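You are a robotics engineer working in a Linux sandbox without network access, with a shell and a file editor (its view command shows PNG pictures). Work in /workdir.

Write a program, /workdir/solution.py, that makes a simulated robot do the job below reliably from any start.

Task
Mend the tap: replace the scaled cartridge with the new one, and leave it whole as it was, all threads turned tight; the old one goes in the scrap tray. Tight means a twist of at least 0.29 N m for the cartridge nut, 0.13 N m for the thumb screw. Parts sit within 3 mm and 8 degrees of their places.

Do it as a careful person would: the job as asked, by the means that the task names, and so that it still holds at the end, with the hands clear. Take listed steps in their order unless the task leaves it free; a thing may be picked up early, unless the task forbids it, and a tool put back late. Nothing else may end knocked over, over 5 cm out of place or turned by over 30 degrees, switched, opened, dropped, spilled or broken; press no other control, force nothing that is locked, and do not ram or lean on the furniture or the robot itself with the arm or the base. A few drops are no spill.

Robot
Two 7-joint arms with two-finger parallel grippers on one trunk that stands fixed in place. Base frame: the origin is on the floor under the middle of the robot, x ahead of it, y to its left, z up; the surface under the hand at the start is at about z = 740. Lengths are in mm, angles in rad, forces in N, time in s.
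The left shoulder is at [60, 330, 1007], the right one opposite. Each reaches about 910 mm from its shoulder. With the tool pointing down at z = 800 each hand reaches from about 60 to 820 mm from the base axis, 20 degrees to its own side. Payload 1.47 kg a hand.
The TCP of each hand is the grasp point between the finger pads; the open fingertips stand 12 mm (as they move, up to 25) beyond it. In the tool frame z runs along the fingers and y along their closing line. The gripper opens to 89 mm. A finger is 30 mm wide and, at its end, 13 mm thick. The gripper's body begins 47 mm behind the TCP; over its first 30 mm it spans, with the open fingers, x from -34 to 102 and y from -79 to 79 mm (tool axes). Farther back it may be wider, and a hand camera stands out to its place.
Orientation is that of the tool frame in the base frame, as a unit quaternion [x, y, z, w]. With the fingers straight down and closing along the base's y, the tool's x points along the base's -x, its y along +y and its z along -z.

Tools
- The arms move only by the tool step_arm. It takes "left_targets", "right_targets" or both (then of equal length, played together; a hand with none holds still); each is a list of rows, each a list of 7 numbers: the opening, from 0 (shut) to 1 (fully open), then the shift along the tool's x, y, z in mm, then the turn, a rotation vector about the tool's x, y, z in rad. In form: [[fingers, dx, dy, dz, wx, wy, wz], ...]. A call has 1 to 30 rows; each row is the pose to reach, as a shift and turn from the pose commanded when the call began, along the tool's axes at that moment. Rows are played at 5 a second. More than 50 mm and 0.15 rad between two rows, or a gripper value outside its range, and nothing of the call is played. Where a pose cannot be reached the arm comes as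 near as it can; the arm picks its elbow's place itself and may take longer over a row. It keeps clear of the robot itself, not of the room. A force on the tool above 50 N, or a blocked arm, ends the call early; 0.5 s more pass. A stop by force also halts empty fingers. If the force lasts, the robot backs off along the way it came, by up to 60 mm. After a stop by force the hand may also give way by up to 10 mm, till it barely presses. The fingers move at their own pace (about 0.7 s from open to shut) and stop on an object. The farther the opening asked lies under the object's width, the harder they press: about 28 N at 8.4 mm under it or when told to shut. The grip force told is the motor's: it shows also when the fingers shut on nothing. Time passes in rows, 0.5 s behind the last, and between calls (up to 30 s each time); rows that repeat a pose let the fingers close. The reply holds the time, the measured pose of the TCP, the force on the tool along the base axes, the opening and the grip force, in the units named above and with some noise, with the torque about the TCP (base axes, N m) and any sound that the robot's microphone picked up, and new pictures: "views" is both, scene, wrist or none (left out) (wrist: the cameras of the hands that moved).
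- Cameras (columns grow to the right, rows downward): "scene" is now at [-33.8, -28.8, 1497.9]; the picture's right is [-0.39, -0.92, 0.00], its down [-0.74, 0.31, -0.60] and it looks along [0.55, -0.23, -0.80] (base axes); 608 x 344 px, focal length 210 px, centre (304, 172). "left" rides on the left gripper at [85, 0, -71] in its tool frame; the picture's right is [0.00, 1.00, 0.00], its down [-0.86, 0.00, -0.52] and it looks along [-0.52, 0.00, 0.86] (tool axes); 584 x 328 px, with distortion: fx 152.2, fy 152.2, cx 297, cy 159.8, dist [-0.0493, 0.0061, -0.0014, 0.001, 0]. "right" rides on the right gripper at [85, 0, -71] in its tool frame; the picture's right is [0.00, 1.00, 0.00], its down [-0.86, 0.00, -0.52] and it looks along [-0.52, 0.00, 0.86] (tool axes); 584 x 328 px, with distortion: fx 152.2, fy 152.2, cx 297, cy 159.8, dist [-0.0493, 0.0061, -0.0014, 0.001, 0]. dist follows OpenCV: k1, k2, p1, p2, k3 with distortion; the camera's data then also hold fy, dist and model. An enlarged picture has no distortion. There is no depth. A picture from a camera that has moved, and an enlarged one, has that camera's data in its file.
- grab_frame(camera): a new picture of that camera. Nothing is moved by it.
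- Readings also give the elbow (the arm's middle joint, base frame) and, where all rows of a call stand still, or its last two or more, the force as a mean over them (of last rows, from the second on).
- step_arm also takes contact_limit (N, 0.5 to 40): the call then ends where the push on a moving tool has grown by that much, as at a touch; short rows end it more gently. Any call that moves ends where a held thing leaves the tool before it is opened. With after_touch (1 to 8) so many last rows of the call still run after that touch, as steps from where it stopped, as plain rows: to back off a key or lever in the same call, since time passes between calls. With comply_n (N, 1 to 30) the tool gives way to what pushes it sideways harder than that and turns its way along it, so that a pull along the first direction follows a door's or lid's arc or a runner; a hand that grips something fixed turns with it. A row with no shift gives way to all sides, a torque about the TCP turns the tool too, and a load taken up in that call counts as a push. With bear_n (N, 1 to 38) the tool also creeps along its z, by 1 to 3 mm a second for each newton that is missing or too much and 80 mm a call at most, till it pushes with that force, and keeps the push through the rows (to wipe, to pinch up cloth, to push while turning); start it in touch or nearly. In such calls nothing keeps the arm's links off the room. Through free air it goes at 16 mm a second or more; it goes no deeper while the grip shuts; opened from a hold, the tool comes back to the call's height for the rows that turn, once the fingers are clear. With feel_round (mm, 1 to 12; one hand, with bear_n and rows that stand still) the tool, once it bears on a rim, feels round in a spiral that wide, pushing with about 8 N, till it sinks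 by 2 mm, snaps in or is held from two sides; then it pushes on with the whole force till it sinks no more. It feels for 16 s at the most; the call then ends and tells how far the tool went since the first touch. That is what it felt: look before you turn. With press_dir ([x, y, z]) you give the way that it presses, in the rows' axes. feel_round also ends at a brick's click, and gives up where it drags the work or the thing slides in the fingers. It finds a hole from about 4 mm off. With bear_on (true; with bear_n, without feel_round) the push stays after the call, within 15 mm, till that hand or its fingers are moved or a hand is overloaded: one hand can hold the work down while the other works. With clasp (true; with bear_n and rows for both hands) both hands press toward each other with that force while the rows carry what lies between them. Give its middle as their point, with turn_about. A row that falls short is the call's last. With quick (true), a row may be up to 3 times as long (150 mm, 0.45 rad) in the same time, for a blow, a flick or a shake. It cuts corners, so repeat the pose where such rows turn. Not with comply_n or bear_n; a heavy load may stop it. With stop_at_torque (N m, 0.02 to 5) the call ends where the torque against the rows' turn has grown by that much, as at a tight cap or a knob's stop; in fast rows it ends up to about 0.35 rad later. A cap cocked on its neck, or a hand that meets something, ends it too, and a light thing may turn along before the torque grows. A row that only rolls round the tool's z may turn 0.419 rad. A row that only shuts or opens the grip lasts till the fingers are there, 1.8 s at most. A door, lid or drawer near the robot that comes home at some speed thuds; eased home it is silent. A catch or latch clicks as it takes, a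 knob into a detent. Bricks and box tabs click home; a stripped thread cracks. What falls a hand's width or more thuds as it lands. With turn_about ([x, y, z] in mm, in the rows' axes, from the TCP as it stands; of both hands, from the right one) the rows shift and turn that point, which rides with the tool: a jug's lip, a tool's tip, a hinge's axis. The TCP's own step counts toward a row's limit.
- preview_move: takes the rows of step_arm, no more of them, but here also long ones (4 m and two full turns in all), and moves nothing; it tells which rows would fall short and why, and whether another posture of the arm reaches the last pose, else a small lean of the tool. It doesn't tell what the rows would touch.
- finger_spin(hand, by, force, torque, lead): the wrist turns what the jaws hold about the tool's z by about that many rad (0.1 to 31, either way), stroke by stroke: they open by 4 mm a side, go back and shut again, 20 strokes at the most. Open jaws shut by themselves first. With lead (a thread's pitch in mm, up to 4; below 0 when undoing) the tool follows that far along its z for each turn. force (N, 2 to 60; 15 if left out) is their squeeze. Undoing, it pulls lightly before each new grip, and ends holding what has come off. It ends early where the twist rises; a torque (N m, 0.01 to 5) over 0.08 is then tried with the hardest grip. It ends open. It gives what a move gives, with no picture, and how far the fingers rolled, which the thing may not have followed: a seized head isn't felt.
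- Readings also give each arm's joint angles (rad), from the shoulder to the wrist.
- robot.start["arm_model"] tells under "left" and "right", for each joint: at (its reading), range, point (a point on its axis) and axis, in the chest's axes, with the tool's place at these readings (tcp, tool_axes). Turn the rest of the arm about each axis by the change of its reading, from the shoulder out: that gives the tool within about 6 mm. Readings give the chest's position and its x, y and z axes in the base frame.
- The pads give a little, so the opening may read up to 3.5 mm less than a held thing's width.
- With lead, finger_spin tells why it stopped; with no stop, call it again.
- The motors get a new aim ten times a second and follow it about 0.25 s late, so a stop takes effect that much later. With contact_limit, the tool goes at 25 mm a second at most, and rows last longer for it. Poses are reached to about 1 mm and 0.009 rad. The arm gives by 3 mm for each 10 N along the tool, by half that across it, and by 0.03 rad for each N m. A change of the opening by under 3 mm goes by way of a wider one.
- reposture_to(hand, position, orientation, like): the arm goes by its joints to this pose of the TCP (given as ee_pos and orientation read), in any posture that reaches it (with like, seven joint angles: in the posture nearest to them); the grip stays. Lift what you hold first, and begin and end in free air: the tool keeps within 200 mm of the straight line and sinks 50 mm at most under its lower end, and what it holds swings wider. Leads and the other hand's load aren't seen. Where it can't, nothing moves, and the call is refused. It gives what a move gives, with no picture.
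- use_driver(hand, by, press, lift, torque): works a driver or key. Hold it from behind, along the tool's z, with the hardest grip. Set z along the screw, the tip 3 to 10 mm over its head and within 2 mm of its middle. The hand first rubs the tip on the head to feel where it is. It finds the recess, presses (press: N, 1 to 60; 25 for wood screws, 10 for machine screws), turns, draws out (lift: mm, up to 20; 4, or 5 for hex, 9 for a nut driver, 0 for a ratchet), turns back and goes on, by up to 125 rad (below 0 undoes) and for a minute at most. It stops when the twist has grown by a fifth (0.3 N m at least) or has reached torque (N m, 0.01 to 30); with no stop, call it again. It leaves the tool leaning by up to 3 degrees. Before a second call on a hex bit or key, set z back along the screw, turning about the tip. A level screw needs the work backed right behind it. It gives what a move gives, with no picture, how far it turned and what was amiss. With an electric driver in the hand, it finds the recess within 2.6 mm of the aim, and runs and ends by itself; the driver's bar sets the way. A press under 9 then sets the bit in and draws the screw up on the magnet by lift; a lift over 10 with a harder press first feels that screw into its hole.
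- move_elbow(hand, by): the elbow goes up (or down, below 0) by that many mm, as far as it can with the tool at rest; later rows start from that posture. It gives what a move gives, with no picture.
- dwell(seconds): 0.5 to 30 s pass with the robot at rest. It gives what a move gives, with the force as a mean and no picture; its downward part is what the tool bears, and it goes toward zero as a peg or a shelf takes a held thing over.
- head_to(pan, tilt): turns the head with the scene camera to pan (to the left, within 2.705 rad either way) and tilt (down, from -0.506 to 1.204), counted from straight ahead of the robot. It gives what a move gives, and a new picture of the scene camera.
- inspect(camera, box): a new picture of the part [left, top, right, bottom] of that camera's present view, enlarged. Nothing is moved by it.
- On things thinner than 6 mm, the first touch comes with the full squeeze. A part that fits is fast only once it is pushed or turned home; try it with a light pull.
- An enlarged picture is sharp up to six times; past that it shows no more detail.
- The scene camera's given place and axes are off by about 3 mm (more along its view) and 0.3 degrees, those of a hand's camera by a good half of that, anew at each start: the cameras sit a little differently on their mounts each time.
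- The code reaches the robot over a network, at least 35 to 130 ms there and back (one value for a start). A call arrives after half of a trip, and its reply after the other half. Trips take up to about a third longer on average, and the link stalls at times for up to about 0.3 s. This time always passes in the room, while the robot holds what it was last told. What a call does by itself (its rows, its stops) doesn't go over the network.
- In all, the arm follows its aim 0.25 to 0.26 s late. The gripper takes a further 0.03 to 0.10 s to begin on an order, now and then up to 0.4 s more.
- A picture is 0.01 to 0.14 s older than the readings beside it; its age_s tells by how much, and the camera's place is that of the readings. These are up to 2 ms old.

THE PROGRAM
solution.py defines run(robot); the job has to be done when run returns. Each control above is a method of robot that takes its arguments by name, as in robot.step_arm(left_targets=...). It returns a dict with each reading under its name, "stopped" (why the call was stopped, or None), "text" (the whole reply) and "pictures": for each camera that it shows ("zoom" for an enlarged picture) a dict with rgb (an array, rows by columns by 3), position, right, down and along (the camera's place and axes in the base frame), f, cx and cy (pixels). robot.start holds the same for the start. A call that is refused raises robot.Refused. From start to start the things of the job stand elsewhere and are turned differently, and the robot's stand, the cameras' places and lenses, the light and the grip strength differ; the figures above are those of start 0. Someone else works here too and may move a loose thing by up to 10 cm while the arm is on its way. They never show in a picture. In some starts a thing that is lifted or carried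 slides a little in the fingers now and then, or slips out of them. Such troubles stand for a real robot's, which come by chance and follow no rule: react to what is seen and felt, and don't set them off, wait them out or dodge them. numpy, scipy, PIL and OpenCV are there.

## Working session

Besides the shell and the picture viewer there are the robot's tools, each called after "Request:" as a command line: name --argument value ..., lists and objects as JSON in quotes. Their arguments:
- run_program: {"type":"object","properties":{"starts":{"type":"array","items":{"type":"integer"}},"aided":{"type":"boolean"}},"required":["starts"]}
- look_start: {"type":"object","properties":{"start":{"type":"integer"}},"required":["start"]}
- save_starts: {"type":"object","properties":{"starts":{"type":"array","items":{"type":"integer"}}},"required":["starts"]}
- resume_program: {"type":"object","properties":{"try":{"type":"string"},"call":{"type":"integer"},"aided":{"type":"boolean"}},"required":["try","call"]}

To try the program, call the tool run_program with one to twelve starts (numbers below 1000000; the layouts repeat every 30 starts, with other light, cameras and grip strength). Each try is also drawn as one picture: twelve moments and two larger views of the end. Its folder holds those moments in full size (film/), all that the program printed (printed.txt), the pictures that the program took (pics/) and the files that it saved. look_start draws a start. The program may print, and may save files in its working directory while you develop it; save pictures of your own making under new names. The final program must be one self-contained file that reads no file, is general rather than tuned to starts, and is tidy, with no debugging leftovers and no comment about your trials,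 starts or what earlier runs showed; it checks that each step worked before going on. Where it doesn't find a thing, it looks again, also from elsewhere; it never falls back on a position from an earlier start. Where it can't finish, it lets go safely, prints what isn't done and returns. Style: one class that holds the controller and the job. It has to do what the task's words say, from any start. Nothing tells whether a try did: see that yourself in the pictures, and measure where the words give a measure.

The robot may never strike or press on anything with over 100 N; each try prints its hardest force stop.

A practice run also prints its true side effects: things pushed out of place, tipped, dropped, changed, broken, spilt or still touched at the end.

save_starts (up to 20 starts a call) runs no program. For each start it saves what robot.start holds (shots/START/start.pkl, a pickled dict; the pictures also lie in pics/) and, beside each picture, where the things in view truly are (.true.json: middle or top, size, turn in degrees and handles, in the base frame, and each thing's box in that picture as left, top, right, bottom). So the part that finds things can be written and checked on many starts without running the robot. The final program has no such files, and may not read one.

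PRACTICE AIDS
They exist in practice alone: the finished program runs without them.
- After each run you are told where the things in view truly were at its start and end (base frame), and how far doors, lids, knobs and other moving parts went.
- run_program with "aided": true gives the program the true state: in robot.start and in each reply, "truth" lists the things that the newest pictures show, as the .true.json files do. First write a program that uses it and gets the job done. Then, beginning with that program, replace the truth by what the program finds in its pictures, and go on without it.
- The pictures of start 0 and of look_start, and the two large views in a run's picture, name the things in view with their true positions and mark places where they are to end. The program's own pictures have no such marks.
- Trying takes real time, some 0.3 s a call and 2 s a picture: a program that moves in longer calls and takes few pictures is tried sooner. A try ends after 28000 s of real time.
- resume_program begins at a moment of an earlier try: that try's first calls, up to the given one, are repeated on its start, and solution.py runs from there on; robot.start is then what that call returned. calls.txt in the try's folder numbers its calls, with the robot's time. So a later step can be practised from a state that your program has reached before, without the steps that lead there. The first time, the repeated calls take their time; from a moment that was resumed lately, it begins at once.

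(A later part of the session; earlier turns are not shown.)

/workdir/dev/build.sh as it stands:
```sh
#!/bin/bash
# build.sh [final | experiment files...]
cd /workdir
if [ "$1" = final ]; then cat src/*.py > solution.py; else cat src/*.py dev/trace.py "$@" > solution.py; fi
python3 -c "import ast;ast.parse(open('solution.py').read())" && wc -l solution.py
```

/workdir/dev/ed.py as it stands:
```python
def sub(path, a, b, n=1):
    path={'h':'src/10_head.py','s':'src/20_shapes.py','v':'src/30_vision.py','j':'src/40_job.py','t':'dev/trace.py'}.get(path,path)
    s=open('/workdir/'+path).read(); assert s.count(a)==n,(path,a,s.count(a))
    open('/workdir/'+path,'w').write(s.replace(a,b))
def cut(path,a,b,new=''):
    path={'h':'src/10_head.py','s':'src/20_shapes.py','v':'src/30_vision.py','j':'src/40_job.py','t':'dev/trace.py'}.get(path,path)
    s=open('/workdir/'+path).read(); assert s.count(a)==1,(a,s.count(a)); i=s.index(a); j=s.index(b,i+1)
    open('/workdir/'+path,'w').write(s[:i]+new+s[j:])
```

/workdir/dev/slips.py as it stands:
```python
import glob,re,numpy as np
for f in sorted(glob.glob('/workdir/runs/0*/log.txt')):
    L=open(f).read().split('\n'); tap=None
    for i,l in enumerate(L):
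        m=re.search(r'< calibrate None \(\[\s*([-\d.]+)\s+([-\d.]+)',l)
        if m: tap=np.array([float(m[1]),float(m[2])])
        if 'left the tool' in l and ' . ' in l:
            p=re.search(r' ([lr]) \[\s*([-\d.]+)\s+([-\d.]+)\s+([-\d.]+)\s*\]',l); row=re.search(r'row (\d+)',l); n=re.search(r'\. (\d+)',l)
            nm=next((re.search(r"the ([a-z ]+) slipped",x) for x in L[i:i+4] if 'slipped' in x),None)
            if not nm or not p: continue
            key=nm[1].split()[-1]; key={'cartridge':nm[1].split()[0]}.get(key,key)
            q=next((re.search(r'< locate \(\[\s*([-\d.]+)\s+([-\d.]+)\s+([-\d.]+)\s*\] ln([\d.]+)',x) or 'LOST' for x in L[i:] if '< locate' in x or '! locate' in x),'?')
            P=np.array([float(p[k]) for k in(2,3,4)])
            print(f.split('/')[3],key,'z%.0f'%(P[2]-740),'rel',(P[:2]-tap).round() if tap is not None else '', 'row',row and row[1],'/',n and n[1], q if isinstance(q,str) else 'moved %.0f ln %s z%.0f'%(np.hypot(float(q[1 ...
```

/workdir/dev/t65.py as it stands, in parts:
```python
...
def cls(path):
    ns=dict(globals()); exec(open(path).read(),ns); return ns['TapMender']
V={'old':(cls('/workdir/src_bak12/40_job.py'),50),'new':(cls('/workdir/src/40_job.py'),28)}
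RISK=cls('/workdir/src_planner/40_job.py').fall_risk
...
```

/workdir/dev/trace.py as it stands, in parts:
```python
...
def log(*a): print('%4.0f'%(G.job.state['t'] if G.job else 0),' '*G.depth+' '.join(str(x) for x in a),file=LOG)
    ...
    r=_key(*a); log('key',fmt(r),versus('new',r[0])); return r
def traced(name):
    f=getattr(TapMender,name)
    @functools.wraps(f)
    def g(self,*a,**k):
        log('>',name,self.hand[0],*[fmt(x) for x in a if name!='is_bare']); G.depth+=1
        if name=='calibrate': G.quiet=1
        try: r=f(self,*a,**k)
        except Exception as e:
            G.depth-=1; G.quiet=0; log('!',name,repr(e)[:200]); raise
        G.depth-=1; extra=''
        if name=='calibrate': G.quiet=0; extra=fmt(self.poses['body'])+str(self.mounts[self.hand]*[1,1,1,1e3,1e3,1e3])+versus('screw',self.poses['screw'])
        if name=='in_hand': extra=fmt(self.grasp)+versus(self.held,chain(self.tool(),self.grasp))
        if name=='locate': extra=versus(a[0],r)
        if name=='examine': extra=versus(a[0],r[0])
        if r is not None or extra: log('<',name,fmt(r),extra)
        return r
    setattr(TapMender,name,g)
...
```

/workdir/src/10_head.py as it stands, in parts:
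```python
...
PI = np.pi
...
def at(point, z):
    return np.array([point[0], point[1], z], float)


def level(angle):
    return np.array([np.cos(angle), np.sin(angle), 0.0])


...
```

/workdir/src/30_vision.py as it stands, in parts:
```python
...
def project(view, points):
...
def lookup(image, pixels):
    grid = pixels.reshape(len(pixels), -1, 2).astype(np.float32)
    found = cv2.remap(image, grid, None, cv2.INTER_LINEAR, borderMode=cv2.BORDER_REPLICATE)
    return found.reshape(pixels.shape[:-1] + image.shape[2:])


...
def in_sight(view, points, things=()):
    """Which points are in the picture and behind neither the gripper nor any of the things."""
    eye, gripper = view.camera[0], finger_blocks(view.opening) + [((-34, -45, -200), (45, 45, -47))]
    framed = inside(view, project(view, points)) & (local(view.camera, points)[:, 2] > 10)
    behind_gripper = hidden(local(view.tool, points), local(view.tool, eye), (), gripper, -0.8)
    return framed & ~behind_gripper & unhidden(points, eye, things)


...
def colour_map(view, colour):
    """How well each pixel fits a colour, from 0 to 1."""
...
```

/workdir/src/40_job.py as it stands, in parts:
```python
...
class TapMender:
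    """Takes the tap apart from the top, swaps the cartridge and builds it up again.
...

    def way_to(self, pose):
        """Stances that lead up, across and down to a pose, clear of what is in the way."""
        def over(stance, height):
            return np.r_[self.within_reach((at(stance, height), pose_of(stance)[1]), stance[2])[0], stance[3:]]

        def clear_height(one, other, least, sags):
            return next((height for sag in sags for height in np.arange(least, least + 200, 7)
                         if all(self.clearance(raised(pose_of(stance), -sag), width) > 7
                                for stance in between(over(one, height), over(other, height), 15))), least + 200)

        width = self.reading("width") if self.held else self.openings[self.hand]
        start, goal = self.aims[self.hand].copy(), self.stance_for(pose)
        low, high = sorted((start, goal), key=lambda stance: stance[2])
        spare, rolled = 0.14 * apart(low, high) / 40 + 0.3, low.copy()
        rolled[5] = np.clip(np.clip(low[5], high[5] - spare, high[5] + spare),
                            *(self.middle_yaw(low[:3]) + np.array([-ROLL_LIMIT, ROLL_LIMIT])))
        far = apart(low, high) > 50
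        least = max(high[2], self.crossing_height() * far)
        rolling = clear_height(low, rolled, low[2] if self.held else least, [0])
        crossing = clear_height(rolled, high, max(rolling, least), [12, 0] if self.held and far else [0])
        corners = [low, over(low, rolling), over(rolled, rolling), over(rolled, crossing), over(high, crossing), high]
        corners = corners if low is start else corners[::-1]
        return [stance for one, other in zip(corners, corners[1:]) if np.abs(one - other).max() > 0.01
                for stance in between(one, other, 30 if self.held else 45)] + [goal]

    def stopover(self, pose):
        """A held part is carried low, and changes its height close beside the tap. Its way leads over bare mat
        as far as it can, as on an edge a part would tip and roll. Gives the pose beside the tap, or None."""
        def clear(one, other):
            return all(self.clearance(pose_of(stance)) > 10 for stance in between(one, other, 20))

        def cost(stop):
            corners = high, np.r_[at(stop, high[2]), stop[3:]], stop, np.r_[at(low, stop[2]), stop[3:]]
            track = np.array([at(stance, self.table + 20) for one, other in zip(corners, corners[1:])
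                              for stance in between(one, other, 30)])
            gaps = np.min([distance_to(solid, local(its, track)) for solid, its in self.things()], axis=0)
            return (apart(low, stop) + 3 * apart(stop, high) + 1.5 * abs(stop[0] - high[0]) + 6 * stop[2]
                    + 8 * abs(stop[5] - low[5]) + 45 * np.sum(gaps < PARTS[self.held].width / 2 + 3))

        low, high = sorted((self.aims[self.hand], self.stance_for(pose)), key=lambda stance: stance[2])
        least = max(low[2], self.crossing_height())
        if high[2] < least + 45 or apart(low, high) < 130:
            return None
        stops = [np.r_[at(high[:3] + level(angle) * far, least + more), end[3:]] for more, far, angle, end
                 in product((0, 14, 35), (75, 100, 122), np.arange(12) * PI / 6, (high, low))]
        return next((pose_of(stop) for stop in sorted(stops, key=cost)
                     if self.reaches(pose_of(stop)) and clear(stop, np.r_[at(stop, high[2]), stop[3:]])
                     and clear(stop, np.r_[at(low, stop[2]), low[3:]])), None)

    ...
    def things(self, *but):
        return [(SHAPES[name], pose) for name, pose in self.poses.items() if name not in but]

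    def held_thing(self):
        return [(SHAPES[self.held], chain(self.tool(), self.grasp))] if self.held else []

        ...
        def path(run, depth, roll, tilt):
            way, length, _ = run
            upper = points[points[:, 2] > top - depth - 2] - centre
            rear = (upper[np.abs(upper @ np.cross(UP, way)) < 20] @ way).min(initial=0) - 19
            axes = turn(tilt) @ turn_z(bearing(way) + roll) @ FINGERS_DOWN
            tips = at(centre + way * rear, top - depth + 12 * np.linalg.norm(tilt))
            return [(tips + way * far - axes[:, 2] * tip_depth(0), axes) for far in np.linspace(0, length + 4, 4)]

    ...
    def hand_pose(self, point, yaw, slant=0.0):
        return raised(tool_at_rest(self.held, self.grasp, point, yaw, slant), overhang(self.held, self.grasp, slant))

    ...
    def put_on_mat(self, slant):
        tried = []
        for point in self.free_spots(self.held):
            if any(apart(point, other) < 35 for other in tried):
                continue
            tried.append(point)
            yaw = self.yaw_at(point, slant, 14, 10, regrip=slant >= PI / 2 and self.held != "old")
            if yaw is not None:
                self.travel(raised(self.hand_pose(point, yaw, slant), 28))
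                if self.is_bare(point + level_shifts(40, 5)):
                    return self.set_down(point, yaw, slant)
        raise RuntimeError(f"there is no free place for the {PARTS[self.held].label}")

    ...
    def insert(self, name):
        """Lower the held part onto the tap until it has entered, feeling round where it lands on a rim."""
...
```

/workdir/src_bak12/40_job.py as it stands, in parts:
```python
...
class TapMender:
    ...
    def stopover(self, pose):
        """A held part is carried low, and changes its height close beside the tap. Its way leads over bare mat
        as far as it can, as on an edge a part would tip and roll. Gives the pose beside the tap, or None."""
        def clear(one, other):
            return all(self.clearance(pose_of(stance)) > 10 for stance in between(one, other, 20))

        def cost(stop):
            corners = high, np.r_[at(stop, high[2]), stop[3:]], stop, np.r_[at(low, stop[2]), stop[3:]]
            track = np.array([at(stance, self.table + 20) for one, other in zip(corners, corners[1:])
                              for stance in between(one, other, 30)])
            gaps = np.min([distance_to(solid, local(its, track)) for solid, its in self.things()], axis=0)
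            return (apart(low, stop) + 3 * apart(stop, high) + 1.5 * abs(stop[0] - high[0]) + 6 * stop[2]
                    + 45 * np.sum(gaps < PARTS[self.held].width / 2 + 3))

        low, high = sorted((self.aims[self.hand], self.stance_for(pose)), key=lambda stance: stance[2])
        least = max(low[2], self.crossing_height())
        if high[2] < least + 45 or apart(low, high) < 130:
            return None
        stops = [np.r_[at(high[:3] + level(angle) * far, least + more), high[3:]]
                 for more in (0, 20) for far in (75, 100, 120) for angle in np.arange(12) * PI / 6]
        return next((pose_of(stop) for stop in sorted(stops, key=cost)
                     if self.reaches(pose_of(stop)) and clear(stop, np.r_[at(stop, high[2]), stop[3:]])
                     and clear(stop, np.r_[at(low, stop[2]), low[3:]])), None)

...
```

```bash
cd /workdir; python3 - <<'EOF'
s=open('/workdir/src/40_job.py').read()
a='''        stops = [np.r_[at(high[:3] + level(angle) * far, least + more), end[3:]] for more, far, angle, end
                 in product((0, 14, 35), (75, 100, 122), np.arange(12) * PI / 6, (high, low))]
'''
b='''        stops = [np.r_[at(high[:3] + level(angle) * far, least + more), high[3:]]
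                 for more in (0, 22, 45) for far in (75, 100, 120) for angle in np.arange(12) * PI / 6]
'''
assert a in s
s=s.replace(a,b).replace("8 * abs(stop[5] - low[5]) + ","")
open('/tmp/vA.py','w').write(s)
open('/tmp/vB.py','w').write(s.replace("6 * stop[2]","3 * stop[2]"))
o=open('/workdir/src_bak12/40_job.py').read()
i=o.index('    def way_to');j=o.index('    def stopover')
open('/tmp/vC.py','w').write(o[:i]+s[s.index('    def way_to'):s.index('    def stopover')]+o[j:])
t=open('/workdir/dev/t65.py').read()
t=t.replace("'new':(cls('/workdir/src/40_job.py'),28)}","'A':(cls('/tmp/vA.py'),28),'B':(cls('/tmp/vB.py'),28),'C':(cls('/tmp/vC.py'),50)}")
open('/workdir/dev/t66.py','w').write(t)
EOF
for i in 0 1; do (OMP_NUM_THREADS=1 timeout 500 python3 dev/t66.py 2 $i > /tmp/t65_$i.txt 2>&1 &) ; done; sleep 215; head -16 /tmp/t65_0.txt | cut -c1-250; tail -qn2 /tmp/t65_0.txt /tmp/t65_1.txt
```

```text
20 old | lever n27 r55 hi24 e6 c12 | dome n31 r77 hi28 e11 c13 | nut n26 r73 hi15 e10 c12 | nut n37 r81 hi30 e11 c8 | dome n33 r88 hi31 e14 c10 | lever n29 r61 hi25 e7 c10 | screw n29 r85 hi14 e15 c8 3s
20 A | lever n27 r52 hi23 e6 c13 | dome n31 r73 hi27 e11 c12 | nut n28 r71 hi14 e8 c12 | nut n42 r78 hi17 e11 c8 | dome n31 r82 hi29 e14 c10 | lever n27 r56 hi14 e7 c10 | screw n29 r86 hi14 e15 c8 4s
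20 B | lever n27 r52 hi23 e6 c13 | dome n31 r73 hi27 e11 c12 | nut n28 r71 hi14 e8 c12 | nut n34 r72 hi27 e10 c8 | dome n31 r82 hi29 e14 c10 | lever n27 r56 hi14 e7 c10 | screw n29 r86 hi14 e15 c8 3s
20 C | lever n27 r54 hi24 e6 c12 | dome n30 r73 hi26 e11 c13 | nut n26 r73 hi15 e10 c12 | nut n37 r81 hi30 e11 c8 | dome n31 r82 hi29 e14 c10 | lever n27 r56 hi14 e7 c10 | screw n29 r85 hi14 e15 c8 3s
22 old | lever n27 r49 hi21 e4 c16 | dome n24 r67 hi16 e9 c13 | nut n24 r68 hi15 e8 c12 | nut n36 r84 hi17 e13 c8 | dome n28 r79 hi18 e12 c10 | lever n28 r59 hi24 e7 c10 | screw n29 r78 hi14 e14 c8 2s
22 A | lever n26 r44 hi11 e4 c14 | dome n25 r65 hi15 e9 c13 | nut n26 r67 hi14 e8 c12 | nut n34 r84 hi25 e11 c8 | dome n26 r75 hi18 e12 c10 | lever n26 r55 hi14 e7 c10 | screw n29 r79 hi14 e14 c8 3s
22 B | lever n26 r44 hi11 e4 c14 | dome n25 r65 hi15 e9 c13 | nut n26 r67 hi14 e8 c12 | nut n34 r84 hi25 e11 c8 | dome n26 r75 hi18 e12 c10 | lever n26 r55 hi14 e7 c10 | screw n29 r79 hi14 e14 c8 3s
22 C | lever n23 r42 hi12 e4 c14 | dome n24 r67 hi16 e9 c13 | nut n24 r68 hi15 e8 c12 | nut n36 r84 hi17 e13 c8 | dome n28 r79 hi18 e12 c10 | lever n26 r55 hi14 e7 c10 | screw n29 r78 hi14 e14 c8 2s
24 old | lever n27 r56 hi24 e5 c13 | dome n34 r84 hi29 e11 c8 | nut n30 r72 hi27 e11 c12 | nut n37 r83 hi18 e12 c8 | dome n30 r86 hi26 e12 c10 | lever n28 r66 hi26 e8 c10 | screw n27 r71 hi14 e13 c8 3s
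24 A | lever n27 r53 hi23 e5 c14 | dome n32 r77 hi24 e11 c6 | nut n30 r70 hi26 e11 c10 | nut n37 r82 hi18 e12 c8 | dome n29 r82 hi18 e12 c10 | lever n28 r64 hi26 e8 c10 | screw n27 r72 hi14 e13 c8 3s
24 B | lever n27 r53 hi23 e5 c14 | dome n30 r77 hi26 e9 c13 | nut n30 r70 hi26 e11 c10 | nut n37 r82 hi18 e12 c8 | dome n29 r82 hi18 e12 c10 | lever n28 r64 hi26 e8 c10 | screw n27 r72 hi14 e13 c8 3s
24 C | lever n27 r54 hi24 e5 c13 | dome n28 r74 hi24 e11 c8 | nut n30 r70 hi27 e11 c12 | nut n37 r83 hi18 e12 c8 | dome n29 r83 hi18 e12 c10 | lever n28 r64 hi26 e8 c10 | screw n27 r71 hi14 e13 c8 3s
26 old | lever n21 r51 hi13 e6 c23 | dome n28 r60 hi24 e7 c13 | nut n25 r70 hi21 e8 c12 | nut n38 r94 hi27 e13 c8 | dome n31 r72 hi26 e10 c10 | lever n24 r61 hi15 e9 c10 | screw n28 r74 hi14 e12 c8 3s
26 A | lever n24 r53 hi12 e6 c23 | dome n28 r55 hi14 e7 c13 | nut n26 r66 hi14 e8 c12 | nut n38 r93 hi27 e13 c8 | dome n28 r64 hi17 e10 c10 | lever n24 r61 hi15 e9 c10 | screw n28 r75 hi14 e12 c8 4s
26 B | lever n24 r53 hi12 e6 c23 | dome n28 r55 hi14 e7 c13 | nut n26 r66 hi14 e8 c12 | nut n38 r93 hi27 e13 c8 | dome n28 r64 hi17 e10 c10 | lever n24 r61 hi15 e9 c10 | screw n28 r75 hi14 e12 c8 3s
26 C | lever n21 r51 hi13 e6 c23 | dome n27 r58 hi15 e7 c13 | nut n24 r67 hi15 e8 c12 | nut n38 r94 hi27 e13 c8 | dome n30 r70 hi17 e10 c10 | lever n24 r61 hi15 e9 c10 | screw n28 r74 hi14 e12 c8 3s
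{'old': array([  1978.,   1383.,    891.,    717., 205162., 498787.]), 'A': array([  1981.,   1190.,    896.,    709., 195183., 487445.]), 'B': array([  1973.,   1212.,    898.,    706., 195771., 485952.]), 'C': array([  1929.,   1213.,    894.,    719., 198878., 489085.])}
cpu [0.15, 0.35, 1.72]
{'old': array([  2360.,   1600.,   1050.,    858., 241112., 583255.]), 'A': array([  2353.,   1394.,   1060.,    856., 229716., 570844.]), 'B': array([  2363.,   1442.,   1054.,    869., 231244., 569389.]), 'C': array([  2299.,   1389.,   1052.,    855., 233350., 570893.])}
cpu [0.15, 0.33, 0.68]
```

```bash
cd /workdir; cp /tmp/vA.py src/40_job.py; python3 - <<'EOF'
import sys; sys.path.insert(0,'/workdir/dev')
from ed import *
sub('j','self.hand_pose(point, yaw, slant), 28))','self.hand_pose(point, yaw, slant), 32))')
sub('j','''        """Stances that lead up, across and down to a pose, clear of what is in the way."""''','''        """Stances that lead up, across and down to a pose, clear of what is in the way; if it can be had,
        with room for a held part to sag."""''')
sub('t','''def traced(name):''','''_bare=TapMender.is_bare
def is_bare(self,points):
    keep=self.look; seen=[]
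    self.look=lambda *a: seen.append(keep(*a)) or seen[-1]
    r=_bare(self,points); del self.look; view=seen[0]
    p=points[in_sight(view,points,self.things()+self.held_thing())]
    log('BARE',len(p),len(points),'%.2f'%lookup(colour_map(view,'green'),project(view,p)).mean() if len(p) else ''); return r
TapMender.is_bare=is_bare
def traced(name):''')
EOF
diff src_bak12/10_head.py src/10_head.py; diff src_bak12/40_job.py src/40_job.py; dev/build.sh
```

```text
218,221c218,222
<         """The least height at which the tool crosses the table."""
<         if self.held:
<             return self.table + max(25.0, place(self.grasp, SHAPES[self.held].points)[:, 2].max()) + 55
<         return self.table + 115
---
>         """The least height at which the tool crosses the table; a held part has room to slide and swing."""
>         if not self.held:
>             return self.table + 115
>         ahead, _, down = place(self.grasp, SHAPES[self.held].points).T
>         return self.table + max(25.0, down.max()) + 0.4 * np.abs(ahead).max() + 19
224c225,226
<         """Stances that lead up, across and down to a pose, clear of what is in the way."""
---
>         """Stances that lead up, across and down to a pose, clear of what is in the way; if it can be had,
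>         with room for a held part to sag."""
228,230c230,232
<         def clear_height(one, other, least, margins):
<             return next((height for margin in margins for height in np.arange(least, least + 200, 7)
<                          if all(self.clearance(pose_of(stance), width) > margin
---
>         def clear_height(one, other, least, sags):
>             return next((height for sag in sags for height in np.arange(least, least + 200, 7)
>                          if all(self.clearance(raised(pose_of(stance), -sag), width) > 7
241,242c243,244
<         rolling = clear_height(low, rolled, low[2] if self.held else least, [7])
<         crossing = clear_height(rolled, high, max(rolling, least), [20, 7] if self.held and far else [7])
---
>         rolling = clear_height(low, rolled, low[2] if self.held else least, [0])
>         crossing = clear_height(rolled, high, max(rolling, least), [12, 0] if self.held and far else [0])
267c269
<                  for more in (0, 20) for far in (75, 100, 120) for angle in np.arange(12) * PI / 6]
---
>                  for more in (0, 22, 45) for far in (75, 100, 120) for angle in np.arange(12) * PI / 6]
925c927
<                 self.travel(raised(self.hand_pose(point, yaw, slant), 50))
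---
>                 self.travel(raised(self.hand_pose(point, yaw, slant), 32))
2030 solution.py
```

Request:
run_program --starts '[2113,2114,2134,2144,2042,2002,2048,2053,2054,2057,2003,2008]'

```text
start 2113: the program ran to its end; ended at 682 s after 383 calls; force stops 0; side effects: none; picture: runs/047_start2113/film.png
truly, at the start (base frame, mm): new cartridge middle [470.0, 217.0, 787.0], turned 74.0 degrees; tap lever middle [563.0, -100.0, 873.0], turned -90.0 degrees; cover dome middle [597.0, -100.0, 846.0], turned -90.0 degrees; thumb screw middle [597.0, -100.0, 881.0], turned -90.0 degrees; scrap top [605.0, -295.0, 744.0], turned -83.0 degrees; tap kit board middle [506.0, 173.0, 754.0], turned -106.0 degrees; mixer tap middle [562.0, -100.0, 790.0], turned -90.0 degrees
truly, at the end (base frame, mm): new cartridge middle [596.0, -100.0, 848.0], turned -91.0 degrees; tap lever middle [563.0, -100.0, 873.0], turned -90.0 degrees; cover dome middle [597.0, -100.0, 846.0], turned -90.0 degrees; thumb screw middle [597.0, -100.0, 881.0], turned 122.0 degrees; scaled cartridge middle [605.0, -296.0, 777.0], turned -83.0 degrees; scrap top [605.0, -295.0, 744.0], turned -83.0 degrees; brown site box right front ear middle [423.0, 662.0, 741.0], turned to -0.0 degrees (shut 90.0, open 0.0); clip pack middle [512.0, 490.0, 749.0], turned -86.0 degrees; brown site box right inner wall middle [504.0, 599.0, 741.0], turned to 0.0 degrees (shut 90.0, open 0.0); brown site box right wall top middle [504.0, 628.0, 741.0], turned to 0.0 degrees (shut 90.0, open 0.0); brown site box right outer wall middle [504.0, 657.0, 741.0], turned to 0.0 degrees (shut 90.0, open 0.0); brown site box front wall middle [421.0, 780.0, 741.0], turned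 to 0.0 degrees (shut 90.0, open 0.0)
truly, parts that move: brown site box right front ear turns from 90 (shut) to 0 (open) degrees: -0 at the start, -0 to -0 on the way, -0 at the end; brown site box right inner wall turns from 90 (shut) to 0 (open) degrees: 0 at the start, 0 to 0 on the way, 0 at the end; brown site box right wall top turns from 90 (shut) to 0 (open) degrees: 0 at the start, 0 to 0 on the way, 0 at the end; brown site box right outer wall turns from 90 (shut) to 0 (open) degrees: 0 at the start, 0 to 0 on the way, 0 at the end; brown site box front wall turns from 90 (shut) to 0 (open) degrees: 0 at the start, 0 to 0 on the way, 0 at the end; brown site box right back ear turns from 90 (shut) to 0 (open) degrees: 0 at the start, 0 to 0 on the way, 0 at the end; brown site box right lid wing turns from 90 (shut) to 0 (open) degrees: 0 at the start, 0 to 0 on the way, 0 at the end; brown site box back wall turns from 90 (shut) to 0 (open) degrees: -0 at the start, -0 to -0 on the way, -0 at the end
Trying to put the old cartridge in the scrap tray: the old cartridge slipped out of the fingers.
The tap is mended.
t 682 cpu 58 pics 75

start 2114: the program ran to its end; ended at 726 s after 389 calls; force stops 0; side effects: none; picture: runs/047_start2114/film.png
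truly, at the start (base frame, mm): new cartridge middle [666.0, 309.0, 773.0], turned -143.0 degrees; tap lever middle [563.0, 0.0, 873.0], turned -90.0 degrees; cover dome middle [597.0, 0.0, 846.0], turned -90.0 degrees; thumb screw middle [597.0, 0.0, 881.0], turned -90.0 degrees; scrap top [611.0, -199.0, 744.0], turned -91.0 degrees; mixer tap middle [562.0, 0.0, 790.0], turned -90.0 degrees; tap kit board middle [572.0, 250.0, 754.0], turned -77.0 degrees; scrap tray middle [611.0, -199.0, 755.0], turned -91.0 degrees
truly, at the end (base frame, mm): new cartridge middle [596.0, 0.0, 848.0], turned -91.0 degrees; tap lever middle [563.0, 1.0, 873.0], turned -91.0 degrees; cover dome middle [597.0, 0.0, 846.0], turned -90.0 degrees; thumb screw middle [597.0, 0.0, 881.0], turned 97.0 degrees; scaled cartridge middle [610.0, -198.0, 777.0], turned -133.0 degrees; scrap top [611.0, -199.0, 744.0], turned -91.0 degrees; clip pack middle [512.0, 590.0, 749.0], turned -86.0 degrees; brown site box right front ear middle [422.0, 762.0, 741.0], turned to -0.0 degrees (shut 90.0, open 0.0); brown site box right inner wall middle [504.0, 699.0, 741.0], turned to 0.0 degrees (shut 90.0, open 0.0)
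truly, parts that move: brown site box right front ear turns from 90 (shut) to 0 (open) degrees: -0 at the start, -0 to -0 on the way, -0 at the end; brown site box right inner wall turns from 90 (shut) to 0 (open) degrees: 0 at the start, 0 to 0 on the way, 0 at the end; brown site box right wall top turns from 90 (shut) to 0 (open) degrees: 0 at the start, 0 to 0 on the way, 0 at the end
Trying to put the old cartridge in the scrap tray: the old cartridge slipped out of the fingers.
The tap is mended.
t 726 cpu 64 pics 76

start 2134: the program ran to its end; ended at 864 s after 466 calls; force stops 0; side effects: none; picture: runs/047_start2134/film.png
truly, at the start (base frame, mm): new cartridge middle [667.0, 213.0, 787.0], turned 147.0 degrees; tap lever middle [563.0, -100.0, 873.0], turned -90.0 degrees; cover dome middle [597.0, -100.0, 846.0], turned -90.0 degrees; thumb screw middle [597.0, -100.0, 881.0], turned -90.0 degrees; scrap top [635.0, -350.0, 744.0], turned -82.0 degrees; tap kit board middle [566.0, 185.0, 754.0], turned -111.0 degrees; mixer tap middle [562.0, -100.0, 790.0], turned -90.0 degrees
truly, at the end (base frame, mm): new cartridge middle [596.0, -100.0, 848.0], turned -91.0 degrees; tap lever middle [563.0, -97.0, 873.0], turned -95.0 degrees; cover dome middle [597.0, -100.0, 846.0], turned -90.0 degrees; thumb screw middle [597.0, -100.0, 881.0], turned 175.0 degrees; scaled cartridge middle [637.0, -352.0, 777.0], turned 124.0 degrees; scrap top [636.0, -351.0, 744.0], turned -81.0 degrees; brown site box right front ear middle [423.0, 662.0, 741.0], turned to -0.0 degrees (shut 90.0, open 0.0); clip pack middle [512.0, 490.0, 749.0], turned -86.0 degrees; brown site box right inner wall middle [504.0, 599.0, 741.0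], turned to 0.0 degrees (shut 90.0, open 0.0); brown site box right wall top middle [504.0, 628.0, 741.0], turned to 0.0 degrees (shut 90.0, open 0.0); brown site box right outer wall middle [504.0, 657.0, 741.0], turned to 0.0 degrees (shut 90.0, open 0.0); brown site box front wall middle [421.0, 780.0, 741.0], turned to 0.0 degrees (shut 90.0, open 0.0)
truly, parts that move: brown site box right front ear turns from 90 (shut) to 0 (open) degrees: -0 at the start, -0 to -0 on the way, -0 at the end; brown site box right inner wall turns from 90 (shut) to 0 (open) degrees: 0 at the start, 0 to 0 on the way, 0 at the end; brown site box right wall top turns from 90 (shut) to 0 (open) degrees: 0 at the start, 0 to 0 on the way, 0 at the end; brown site box right outer wall turns from 90 (shut) to 0 (open) degrees: 0 at the start, 0 to 0 on the way, 0 at the end; brown site box front wall turns from 90 (shut) to 0 (open) degrees: 0 at the start, 0 to 0 on the way, 0 at the end
Trying to put the old cartridge in the scrap tray: the old cartridge slipped out of the fingers.
Trying to fit the new cartridge: the new cartridge slipped out of the fingers.
Trying to fasten the lever with the thumb screw: the thumb screw slipped out of the fingers.
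The tap is mended.
t 864 cpu 100 pics 112

start 2144: the program ran to its end; ended at 679 s after 383 calls; force stops 0; side effects: none; picture: runs/047_start2144/film.png
truly, at the start (base frame, mm): new cartridge middle [667.0, 309.0, 773.0], turned -143.0 degrees; tap lever middle [563.0, 0.0, 873.0], turned -90.0 degrees; cover dome middle [597.0, 0.0, 846.0], turned -90.0 degrees; thumb screw middle [597.0, 0.0, 881.0], turned -90.0 degrees; scrap top [611.0, -199.0, 744.0], turned -91.0 degrees; scrap tray middle [611.0, -199.0, 755.0], turned -91.0 degrees
truly, at the end (base frame, mm): new cartridge middle [596.0, 0.0, 848.0], turned -91.0 degrees; tap lever middle [563.0, 0.0, 873.0], turned -90.0 degrees; cover dome middle [597.0, 0.0, 846.0], turned -90.0 degrees; thumb screw middle [597.0, 0.0, 881.0], turned 98.0 degrees; scaled cartridge middle [610.0, -200.0, 777.0], turned -91.0 degrees; scrap top [611.0, -199.0, 744.0], turned -91.0 degrees; clip pack middle [512.0, 590.0, 749.0], turned -86.0 degrees; brown site box right front ear middle [423.0, 762.0, 741.0], turned to -0.0 degrees (shut 90.0, open 0.0); brown site box right inner wall middle [504.0, 699.0, 741.0], turned to 0.0 degrees (shut 90.0, open 0.0)
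truly, parts that move: brown site box right front ear turns from 90 (shut) to 0 (open) degrees: -0 at the start, -0 to -0 on the way, -0 at the end; brown site box right inner wall turns from 90 (shut) to 0 (open) degrees: 0 at the start, 0 to 0 on the way, 0 at the end; brown site box right wall top turns from 90 (shut) to 0 (open) degrees: 0 at the start, 0 to 0 on the way, 0 at the end; brown site box right back ear turns from 90 (shut) to 0 (open) degrees: 0 at the start, 0 to 0 on the way, 0 at the end; brown site box right outer wall turns from 90 (shut) to 0 (open) degrees: 0 at the start, 0 to 0 on the way, 0 at the end; brown site box right lid wing turns from 90 (shut) to 0 (open) degrees: 0 at the start, 0 to 0 on the way, 0 at the end; brown site box back wall turns from 90 (shut) to 0 (open) degrees: -0 at the start, -0 to -0 on the way, -0 at the end; brown site box lid turns from 90 (shut) to 0 (open) degrees: -0 at the start, -0 to -0 on the way, -0 at the end
Trying to take off the thumb screw: the thumb screw slipped out of the fingers.
The tap is mended.
t 679 cpu 63 pics 79

start 2042: the program ran to its end; ended at 664 s after 365 calls; force stops 0; side effects: none; picture: runs/047_start2042/film.png
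truly, at the start (base frame, mm): new cartridge middle [312.0, 196.0, 773.0], turned 42.0 degrees; tap lever middle [413.0, 50.0, 873.0], turned -90.0 degrees; cover dome middle [447.0, 50.0, 846.0], turned -90.0 degrees; thumb screw middle [447.0, 50.0, 881.0], turned -90.0 degrees; scrap top [461.0, -140.0, 744.0], turned -104.0 degrees; mixer tap middle [412.0, 50.0, 790.0], turned -90.0 degrees; scrap tray middle [461.0, -140.0, 755.0], turned -104.0 degrees; tap kit board middle [343.0, 322.0, 754.0], turned -102.0 degrees; tap leaflet middle [654.0, -3.0, 873.0], turned -85.0 degrees
truly, at the end (base frame, mm): new cartridge middle [446.0, 50.0, 848.0], turned -91.0 degrees; tap lever middle [413.0, 51.0, 873.0], turned -91.0 degrees; cover dome middle [447.0, 50.0, 846.0], turned -90.0 degrees; thumb screw middle [447.0, 50.0, 881.0], turned -176.0 degrees; scaled cartridge middle [459.0, -141.0, 777.0], turned -82.0 degrees; scrap top [462.0, -140.0, 744.0], turned -104.0 degrees; clip pack middle [362.0, 640.0, 749.0], turned -86.0 degrees; olive pack middle [472.0, 640.0, 749.0], turned -86.0 degrees; brown site box right inner wall middle [354.0, 749.0, 741.0], turned to 0.0 degrees (shut 90.0, open 0.0); tap kit board middle [343.0, 322.0, 754.0], turned -102.0 degrees; brown site box right wall top middle [354.0, 778.0, 741.0], turned to 0.0 degrees (shut 90.0, open 0.0); brown site box right front ear middle [273.0, 812.0, 741.0], turned to -0.0 degrees (shut 90.0, open 0.0); brown site box right outer wall middle [354.0, 807.0, 741.0], turned to 0.0 degrees (shut 90.0, open 0.0)
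truly, parts that move: brown site box right inner wall turns from 90 (shut) to 0 (open) degrees: 0 at the start, 0 to 0 on the way, 0 at the end; brown site box right wall top turns from 90 (shut) to 0 (open) degrees: 0 at the start, 0 to 0 on the way, 0 at the end; brown site box right outer wall turns from 90 (shut) to 0 (open) degrees: 0 at the start, 0 to 0 on the way, 0 at the end; brown site box right front ear turns from 90 (shut) to 0 (open) degrees: -0 at the start, -0 to -0 on the way, -0 at the end
The tap is mended.
t 664 cpu 49 pics 66

start 2002: the program ran to its end; ended at 720 s after 386 calls; force stops 0; side effects: none; picture: runs/047_start2002/film.png
truly, at the start (base frame, mm): new cartridge middle [466.0, 87.0, 787.0], turned 119.0 degrees; tap lever middle [513.0, -100.0, 873.0], turned -90.0 degrees; cover dome middle [547.0, -100.0, 846.0], turned -90.0 degrees; thumb screw middle [547.0, -100.0, 881.0], turned -90.0 degrees; scrap top [607.0, -336.0, 744.0], turned -102.0 degrees; tap kit board middle [514.0, 183.0, 754.0], turned -109.0 degrees; mixer tap middle [512.0, -100.0, 790.0], turned -90.0 degrees
truly, at the end (base frame, mm): new cartridge middle [546.0, -99.0, 848.0], turned -93.0 degrees; tap lever middle [514.0, -98.0, 873.0], turned -93.0 degrees; cover dome middle [547.0, -99.0, 846.0], turned -90.0 degrees; thumb screw middle [547.0, -99.0, 881.0], turned 105.0 degrees; scaled cartridge middle [607.0, -337.0, 762.0], turned -69.0 degrees; scrap top [607.0, -336.0, 744.0], turned -102.0 degrees; brown site box right front ear middle [372.0, 662.0, 741.0], turned to -0.0 degrees (shut 90.0, open 0.0); clip pack middle [462.0, 490.0, 749.0], turned -86.0 degrees; brown site box right inner wall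 middle [454.0, 599.0, 741.0], turned to 0.0 degrees (shut 90.0, open 0.0); brown site box right wall top middle [454.0, 628.0, 741.0], turned to 0.0 degrees (shut 90.0, open 0.0); brown site box right outer wall middle [454.0, 657.0, 741.0], turned to 0.0 degrees (shut 90.0, open 0.0); brown site box front wall middle [371.0, 780.0, 741.0], turned to 0.0 degrees (shut 90.0, open 0.0); brown site box right back ear middle [535.0, 662.0, 741.0], turned to 0.0 degrees (shut 90.0, open 0.0); olive pack middle [572.0, 490.0, 749.0], turned -86.0 degrees
truly, parts that move: brown site box right front ear turns from 90 (shut) to 0 (open) degrees: -0 at the start, -0 to -0 on the way, -0 at the end; brown site box right inner wall turns from 90 (shut) to 0 (open) degrees: 0 at the start, 0 to 0 on the way, 0 at the end; brown site box right wall top turns from 90 (shut) to 0 (open) degrees: 0 at the start, 0 to 0 on the way, 0 at the end; brown site box right outer wall turns from 90 (shut) to 0 (open) degrees: 0 at the start, 0 to 0 on the way, 0 at the end; brown site box front wall turns from 90 (shut) to 0 (open) degrees: 0 at the start, 0 to 0 on the way, 0 at the end; brown site box right back ear turns from 90 (shut) to 0 (open) degrees: 0 at the start, 0 to 0 on the way, 0 at the end
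Trying to put the old cartridge in the scrap tray: the old cartridge slipped out of the fingers.
The tap is mended.
t 720 cpu 75 pics 80

start 2048: the program ran to its end; ended at 703 s after 389 calls; force stops 0; side effects: none; picture: runs/047_start2048/film.png
truly, at the start (base frame, mm): new cartridge middle [515.0, 375.0, 773.0], turned 94.0 degrees; tap lever middle [413.0, 0.0, 873.0], turned -90.0 degrees; cover dome middle [447.0, 0.0, 846.0], turned -90.0 degrees; thumb screw middle [447.0, 0.0, 881.0], turned -90.0 degrees; scrap top [474.0, -159.0, 744.0], turned -94.0 degrees; tap kit board middle [377.0, 265.0, 754.0], turned -103.0 degrees; scrap tray middle [474.0, -159.0, 755.0], turned -94.0 degrees; mixer tap middle [412.0, 0.0, 790.0], turned -90.0 degrees; tap leaflet middle [664.0, -43.0, 873.0], turned -96.0 degrees
truly, at the end (base frame, mm): new cartridge middle [446.0, 0.0, 848.0], turned -91.0 degrees; tap lever middle [413.0, 1.0, 873.0], turned -91.0 degrees; cover dome middle [447.0, 0.0, 846.0], turned -90.0 degrees; thumb screw middle [447.0, 0.0, 881.0], turned 175.0 degrees; scaled cartridge middle [476.0, -160.0, 777.0], turned -85.0 degrees; scrap top [474.0, -159.0, 744.0], turned -94.0 degrees; clip pack middle [362.0, 590.0, 749.0], turned -86.0 degrees; brown site box right inner wall middle [354.0, 699.0, 741.0], turned to 0.0 degrees (shut 90.0, open 0.0); olive pack middle [472.0, 590.0, 749.0], turned -86.0 degrees; brown site box right wall top middle [354.0, 728.0, 741.0], turned to 0.0 degrees (shut 90.0, open 0.0); brown site box right front ear middle [272.0, 762.0, 741.0], turned to -0.0 degrees (shut 90.0, open 0.0); brown site box right outer wall middle [354.0, 757.0, 741.0], turned to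 0.0 degrees (shut 90.0, open 0.0); brown site box right back ear middle [435.0, 762.0, 741.0], turned to 0.0 degrees (shut 90.0, open 0.0)
truly, parts that move: brown site box right inner wall turns from 90 (shut) to 0 (open) degrees: 0 at the start, 0 to 0 on the way, 0 at the end; brown site box right wall top turns from 90 (shut) to 0 (open) degrees: 0 at the start, 0 to 0 on the way, 0 at the end; brown site box right front ear turns from 90 (shut) to 0 (open) degrees: -0 at the start, -0 to -0 on the way, -0 at the end; brown site box right outer wall turns from 90 (shut) to 0 (open) degrees: 0 at the start, 0 to 0 on the way, 0 at the end; brown site box right back ear turns from 90 (shut) to 0 (open) degrees: 0 at the start, 0 to 0 on the way, 0 at the end; brown site box right lid wing turns from 90 (shut) to 0 (open) degrees: 0 at the start, 0 to 0 on the way, 0 at the end
Trying to fasten the lever with the thumb screw: the thumb screw slipped out of the fingers.
The tap is mended.
t 703 cpu 59 pics 78

start 2053: the program ran to its end; ended at 702 s after 384 calls; force stops 0; side effects: none; picture: runs/047_start2053/film.png
truly, at the start (base frame, mm): new cartridge middle [470.0, 218.0, 787.0], turned 74.0 degrees; tap lever middle [563.0, -100.0, 873.0], turned -90.0 degrees; cover dome middle [597.0, -100.0, 846.0], turned -90.0 degrees; thumb screw middle [597.0, -100.0, 881.0], turned -90.0 degrees; scrap top [605.0, -295.0, 744.0], turned -83.0 degrees; tap kit board middle [506.0, 174.0, 754.0], turned -106.0 degrees; mixer tap middle [562.0, -100.0, 790.0], turned -90.0 degrees; scrap tray middle [605.0, -295.0, 755.0], turned -83.0 degrees
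truly, at the end (base frame, mm): new cartridge middle [596.0, -99.0, 848.0], turned -89.0 degrees; tap lever middle [563.0, -100.0, 873.0], turned -89.0 degrees; cover dome middle [597.0, -100.0, 846.0], turned 84.0 degrees; thumb screw middle [597.0, -100.0, 881.0], turned 114.0 degrees; scaled cartridge middle [606.0, -297.0, 777.0], turned -83.0 degrees; scrap top [605.0, -295.0, 744.0], turned -83.0 degrees; brown site box right front ear middle [422.0, 662.0, 741.0], turned to -0.0 degrees (shut 90.0, open 0.0); clip pack middle [512.0, 490.0, 749.0], turned -86.0 degrees; brown site box right inner wall middle [504.0, 599.0, 741.0], turned to 0.0 degrees (shut 90.0, open 0.0); brown site box right wall top middle [504.0, 628.0, 741.0], turned to 0.0 degrees (shut 90.0, open 0.0); brown site box right outer wall middle [504.0, 657.0, 741.0], turned to 0.0 degrees (shut 90.0, open 0.0); brown site box front wall middle [421.0, 780.0, 741.0], turned to 0.0 degrees (shut 90.0, open 0.0)
truly, parts that move: brown site box right front ear turns from 90 (shut) to 0 (open) degrees: -0 at the start, -0 to -0 on the way, -0 at the end; brown site box right inner wall turns from 90 (shut) to 0 (open) degrees: 0 at the start, 0 to 0 on the way, 0 at the end; brown site box right wall top turns from 90 (shut) to 0 (open) degrees: 0 at the start, 0 to 0 on the way, 0 at the end; brown site box right outer wall turns from 90 (shut) to 0 (open) degrees: 0 at the start, 0 to 0 on the way, 0 at the end; brown site box front wall turns from 90 (shut) to 0 (open) degrees: 0 at the start, 0 to 0 on the way, 0 at the end
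Trying to fit the cover dome: the cover dome slipped out of the fingers.
The tap is mended.
t 702 cpu 64 pics 78

start 2054: the program ran to its end; ended at 687 s after 384 calls; force stops 0; side effects: none; picture: runs/047_start2054/film.png
truly, at the start (base frame, mm): new cartridge middle [666.0, 309.0, 773.0], turned -143.0 degrees; tap lever middle [563.0, 0.0, 873.0], turned -90.0 degrees; cover dome middle [597.0, 0.0, 846.0], turned -90.0 degrees; thumb screw middle [597.0, 0.0, 881.0], turned -90.0 degrees; scrap top [611.0, -199.0, 744.0], turned -91.0 degrees; mixer tap middle [562.0, 0.0, 790.0], turned -90.0 degrees; scrap tray middle [611.0, -199.0, 755.0], turned -91.0 degrees
truly, at the end (base frame, mm): new cartridge middle [595.0, 1.0, 848.0], turned -88.0 degrees; tap lever middle [563.0, -1.0, 873.0], turned -88.0 degrees; cover dome middle [597.0, 1.0, 846.0], turned -90.0 degrees; thumb screw middle [597.0, 1.0, 881.0], turned 109.0 degrees; scaled cartridge middle [611.0, -200.0, 777.0], turned -87.0 degrees; scrap top [611.0, -199.0, 744.0], turned -91.0 degrees; clip pack middle [512.0, 590.0, 749.0], turned -86.0 degrees; brown site box right front ear middle [422.0, 762.0, 741.0], turned to -0.0 degrees (shut 90.0, open 0.0); brown site box right inner wall middle [504.0, 699.0, 741.0], turned to 0.0 degrees (shut 90.0, open 0.0)
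truly, parts that move: brown site box right front ear turns from 90 (shut) to 0 (open) degrees: -0 at the start, -0 to -0 on the way, -0 at the end; brown site box right inner wall turns from 90 (shut) to 0 (open) degrees: 0 at the start, 0 to 0 on the way, 0 at the end; brown site box right wall top turns from 90 (shut) to 0 (open) degrees: 0 at the start, 0 to 0 on the way, 0 at the end
Trying to take off the cartridge nut: the cartridge nut slipped out of the fingers.
The tap is mended.
t 687 cpu 62 pics 74

start 2057: the program ran to its end; ended at 700 s after 387 calls; force stops 0; side effects: none; picture: runs/047_start2057/film.png
truly, at the start (base frame, mm): new cartridge middle [432.0, 132.0, 756.0], turned 12.0 degrees; tap lever middle [513.0, 50.0, 873.0], turned -90.0 degrees; cover dome middle [547.0, 50.0, 846.0], turned -90.0 degrees; thumb screw middle [547.0, 50.0, 881.0], turned -90.0 degrees; scrap top [559.0, -152.0, 744.0], turned -75.0 degrees; scrap tray middle [559.0, -152.0, 755.0], turned -75.0 degrees; mixer tap middle [512.0, 50.0, 790.0], turned -90.0 degrees; tap kit board middle [472.0, 298.0, 754.0], turned -81.0 degrees
truly, at the end (base frame, mm): new cartridge middle [546.0, 51.0, 848.0], turned -91.0 degrees; tap lever middle [513.0, 52.0, 873.0], turned -91.0 degrees; cover dome middle [547.0, 50.0, 846.0], turned -90.0 degrees; thumb screw middle [547.0, 50.0, 881.0], turned 90.0 degrees; scaled cartridge middle [558.0, -151.0, 777.0], turned -88.0 degrees; scrap top [559.0, -152.0, 744.0], turned -75.0 degrees; clip pack middle [462.0, 640.0, 749.0], turned -86.0 degrees; brown site box right inner wall middle [454.0, 749.0, 741.0], turned to 0.0 degrees (shut 90.0, open 0.0)
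truly, parts that move: brown site box right inner wall turns from 90 (shut) to 0 (open) degrees: 0 at the start, 0 to 0 on the way, 0 at the end
The tap is mended.
t 700 cpu 55 pics 71

start 2003: the program ran to its end; ended at 757 s after 400 calls; force stops 0; side effects: none; picture: runs/047_start2003/film.png
truly, at the start (base frame, mm): new cartridge middle [436.0, 253.0, 773.0], turned -140.0 degrees; tap lever middle [513.0, -100.0, 873.0], turned -90.0 degrees; cover dome middle [547.0, -100.0, 846.0], turned -90.0 degrees; thumb screw middle [547.0, -100.0, 881.0], turned -90.0 degrees; scrap top [567.0, -293.0, 744.0], turned -84.0 degrees; tap kit board middle [442.0, 120.0, 754.0], turned -99.0 degrees; mixer tap middle [512.0, -100.0, 790.0], turned -90.0 degrees
truly, at the end (base frame, mm): new cartridge middle [546.0, -101.0, 848.0], turned -90.0 degrees; tap lever middle [513.0, -99.0, 873.0], turned -93.0 degrees; cover dome middle [547.0, -100.0, 846.0], turned -91.0 degrees; thumb screw middle [547.0, -100.0, 881.0], turned 132.0 degrees; scaled cartridge middle [567.0, -297.0, 777.0], turned -81.0 degrees; scrap top [567.0, -293.0, 744.0], turned -84.0 degrees; brown site box right front ear middle [373.0, 662.0, 741.0], turned to -0.0 degrees (shut 90.0, open 0.0); clip pack middle [462.0, 490.0, 749.0], turned -86.0 degrees; brown site box right inner wall middle [454.0, 599.0, 741.0], turned to 0.0 degrees (shut 90.0, open 0.0); brown site box right wall top middle [454.0, 628.0, 741.0], turned to 0.0 degrees (shut 90.0, open 0.0); brown site box right outer wall middle [454.0, 657.0, 741.0], turned to 0.0 degrees (shut 90.0, open 0.0); brown site box front wall middle [371.0, 780.0, 741.0], turned to 0.0 degrees (shut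 90.0, open 0.0); brown site box right back ear middle [535.0, 662.0, 741.0], turned to 0.0 degrees (shut 90.0, open 0.0); olive pack middle [572.0, 490.0, 749.0], turned -86.0 degrees
truly, parts that move: brown site box right front ear turns from 90 (shut) to 0 (open) degrees: -0 at the start, -0 to -0 on the way, -0 at the end; brown site box right inner wall turns from 90 (shut) to 0 (open) degrees: 0 at the start, 0 to 0 on the way, 0 at the end; brown site box right wall top turns from 90 (shut) to 0 (open) degrees: 0 at the start, 0 to 0 on the way, 0 at the end; brown site box right outer wall turns from 90 (shut) to 0 (open) degrees: 0 at the start, 0 to 0 on the way, 0 at the end; brown site box front wall turns from 90 (shut) to 0 (open) degrees: 0 at the start, 0 to 0 on the way, 0 at the end; brown site box right back ear turns from 90 (shut) to 0 (open) degrees: 0 at the start, 0 to 0 on the way, 0 at the end; brown site box right lid wing turns from 90 (shut) to 0 (open) degrees: 0 at the start, 0 to 0 on the way, 0 at the end
Trying to take off the thumb screw: the thumb screw slipped out of the fingers.
Trying to put the old cartridge in the scrap tray: the old cartridge slipped out of the fingers.
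The tap is mended.
t 757 cpu 70 pics 82

start 2008: the program ran to its end; ended at 658 s after 358 calls; force stops 0; side effects: none; picture: runs/047_start2008/film.png
truly, at the start (base frame, mm): new cartridge middle [461.0, 379.0, 787.0], turned 18.0 degrees; tap lever middle [513.0, 100.0, 873.0], turned -90.0 degrees; cover dome middle [547.0, 100.0, 846.0], turned -90.0 degrees; thumb screw middle [547.0, 100.0, 881.0], turned -90.0 degrees; scrap top [584.0, -155.0, 744.0], turned -115.0 degrees; mixer tap middle [512.0, 100.0, 790.0], turned -90.0 degrees
truly, at the end (base frame, mm): new cartridge middle [545.0, 100.0, 848.0], turned -90.0 degrees; tap lever middle [513.0, 100.0, 873.0], turned -90.0 degrees; cover dome middle [547.0, 100.0, 846.0], turned -90.0 degrees; thumb screw middle [547.0, 100.0, 881.0], turned 142.0 degrees; scaled cartridge middle [584.0, -158.0, 777.0], turned -89.0 degrees; scrap top [584.0, -155.0, 744.0], turned -115.0 degrees; clip pack middle [462.0, 690.0, 749.0], turned -86.0 degrees; beaded copper tee middle [394.0, -834.0, 769.0], turned -90.0 degrees
truly, parts that move: brown site box right inner wall turns from 90 (shut) to 0 (open) degrees: 0 at the start, 0 to 0 on the way, 0 at the end
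The tap is mended.
t 658 cpu 46 pics 63
```

```bash
cd /workdir; grep -h BARE runs/047_*/log.txt | awk '{print $3,$5}' | sort -k2,2n | awk '{printf "%s/%s ",$1,$2}'; echo; for d in runs/047_*/ runs/046_*/; do echo -n "${d:14:4} "; grep "spot lever" $d/log.txt | tail -1 | sed -e 's/.*\] \([0-9]*\) \[(\[\([^]]*\)\] ln\([0-9.]*\) x\([-0-9.]*\).*) \([0-9.]*\)\].*/n\1 ln\3 x\4 s\5/' | tr '\n' ' '; grep -c "< sits False" $d/log.txt; done; python3 dev/slips.py | grep ^047
```

```text
52/0.85 134/0.93 37/0.95 76/0.95 117/0.96 75/0.96 80/0.96 76/0.97 80/0.97 80/0.97 119/0.98 119/0.98 75/0.98 114/0.99 117/0.99 76/0.99 79/0.99 103/1.00 104/1.00 106/1.00 107/1.00 108/1.00 108/1.00 109/1.00 110/1.00 110/1.00 113/1.00 113/1.00 114/1.00 114/1.00 115/1.00 115/1.00 116/1.00 116/1.00 118/1.00 118/1.00 71/1.00 77/1.00 78/1.00 79/1.00 
2002 n18 ln0.01 x3.11 s0.54 0
2003 n18 ln0.01 x3.09 s0.44 0
2008 n18 ln0.01 x-3.14 s0.54 0
2042 n18 ln0.03 x-3.14 s0.41 0
2048 n18 ln0.01 x3.13 s0.52 0
2053 n18 ln0.02 x-3.12 s0.56 0
2054 n18 ln0.00 x-3.10 s0.42 0
2057 n18 ln0.02 x3.12 s0.58 0
2113 n18 ln0.02 x3.14 s0.60 0
2114 n18 ln0.02 x3.14 s0.46 0
2134 n18 ln0.01 x3.06 s0.44 0
2144 n18 ln0.02 x3.14 s0.49 0
2100 n18 ln0.01 x-3.13 s0.56 0
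2101 n18 ln0.01 x3.11 s0.53 0
2103 n18 ln0.00 x3.13 s0.58 0
2104 n18 ln0.01 x3.07 s0.55 0
2113 0
2114 n3 ln0.10 x-3.04 s0.52 0
2130 n18 ln0.01 x-3.11 s0.44 0
2131 n18 ln0.01 x3.05 s0.52 0
2133 n18 ln0.01 x3.13 s0.52 0
2134 n18 ln0.00 x-3.14 s0.47 0
2143 n18 ln0.02 x3.11 s0.54 0
2144 n18 ln0.03 x-3.13 s0.53 0
047_start2002 old z113 rel [  57. -230.] row 7 / 9 moved 79 ln 1.54 z16
047_start2048 screw z78 rel [-123.  203.] row 1 / 15 moved 1 ln 0.00 z17
047_start2053 dome z70 rel [ -8. 119.] row 9 / 11 moved 76 ln 0.00 z1
047_start2134 old z126 rel [   1. -121.] row 12 / 13 moved 63 ln 0.00 z-1
047_start2134 new z82 rel [ 68. 166.] row 16 / 22 moved 103 ln 1.63 z24
047_start2134 screw z102 rel [-85. 218.] row 8 / 15 moved 14 ln 0.00 z17
```

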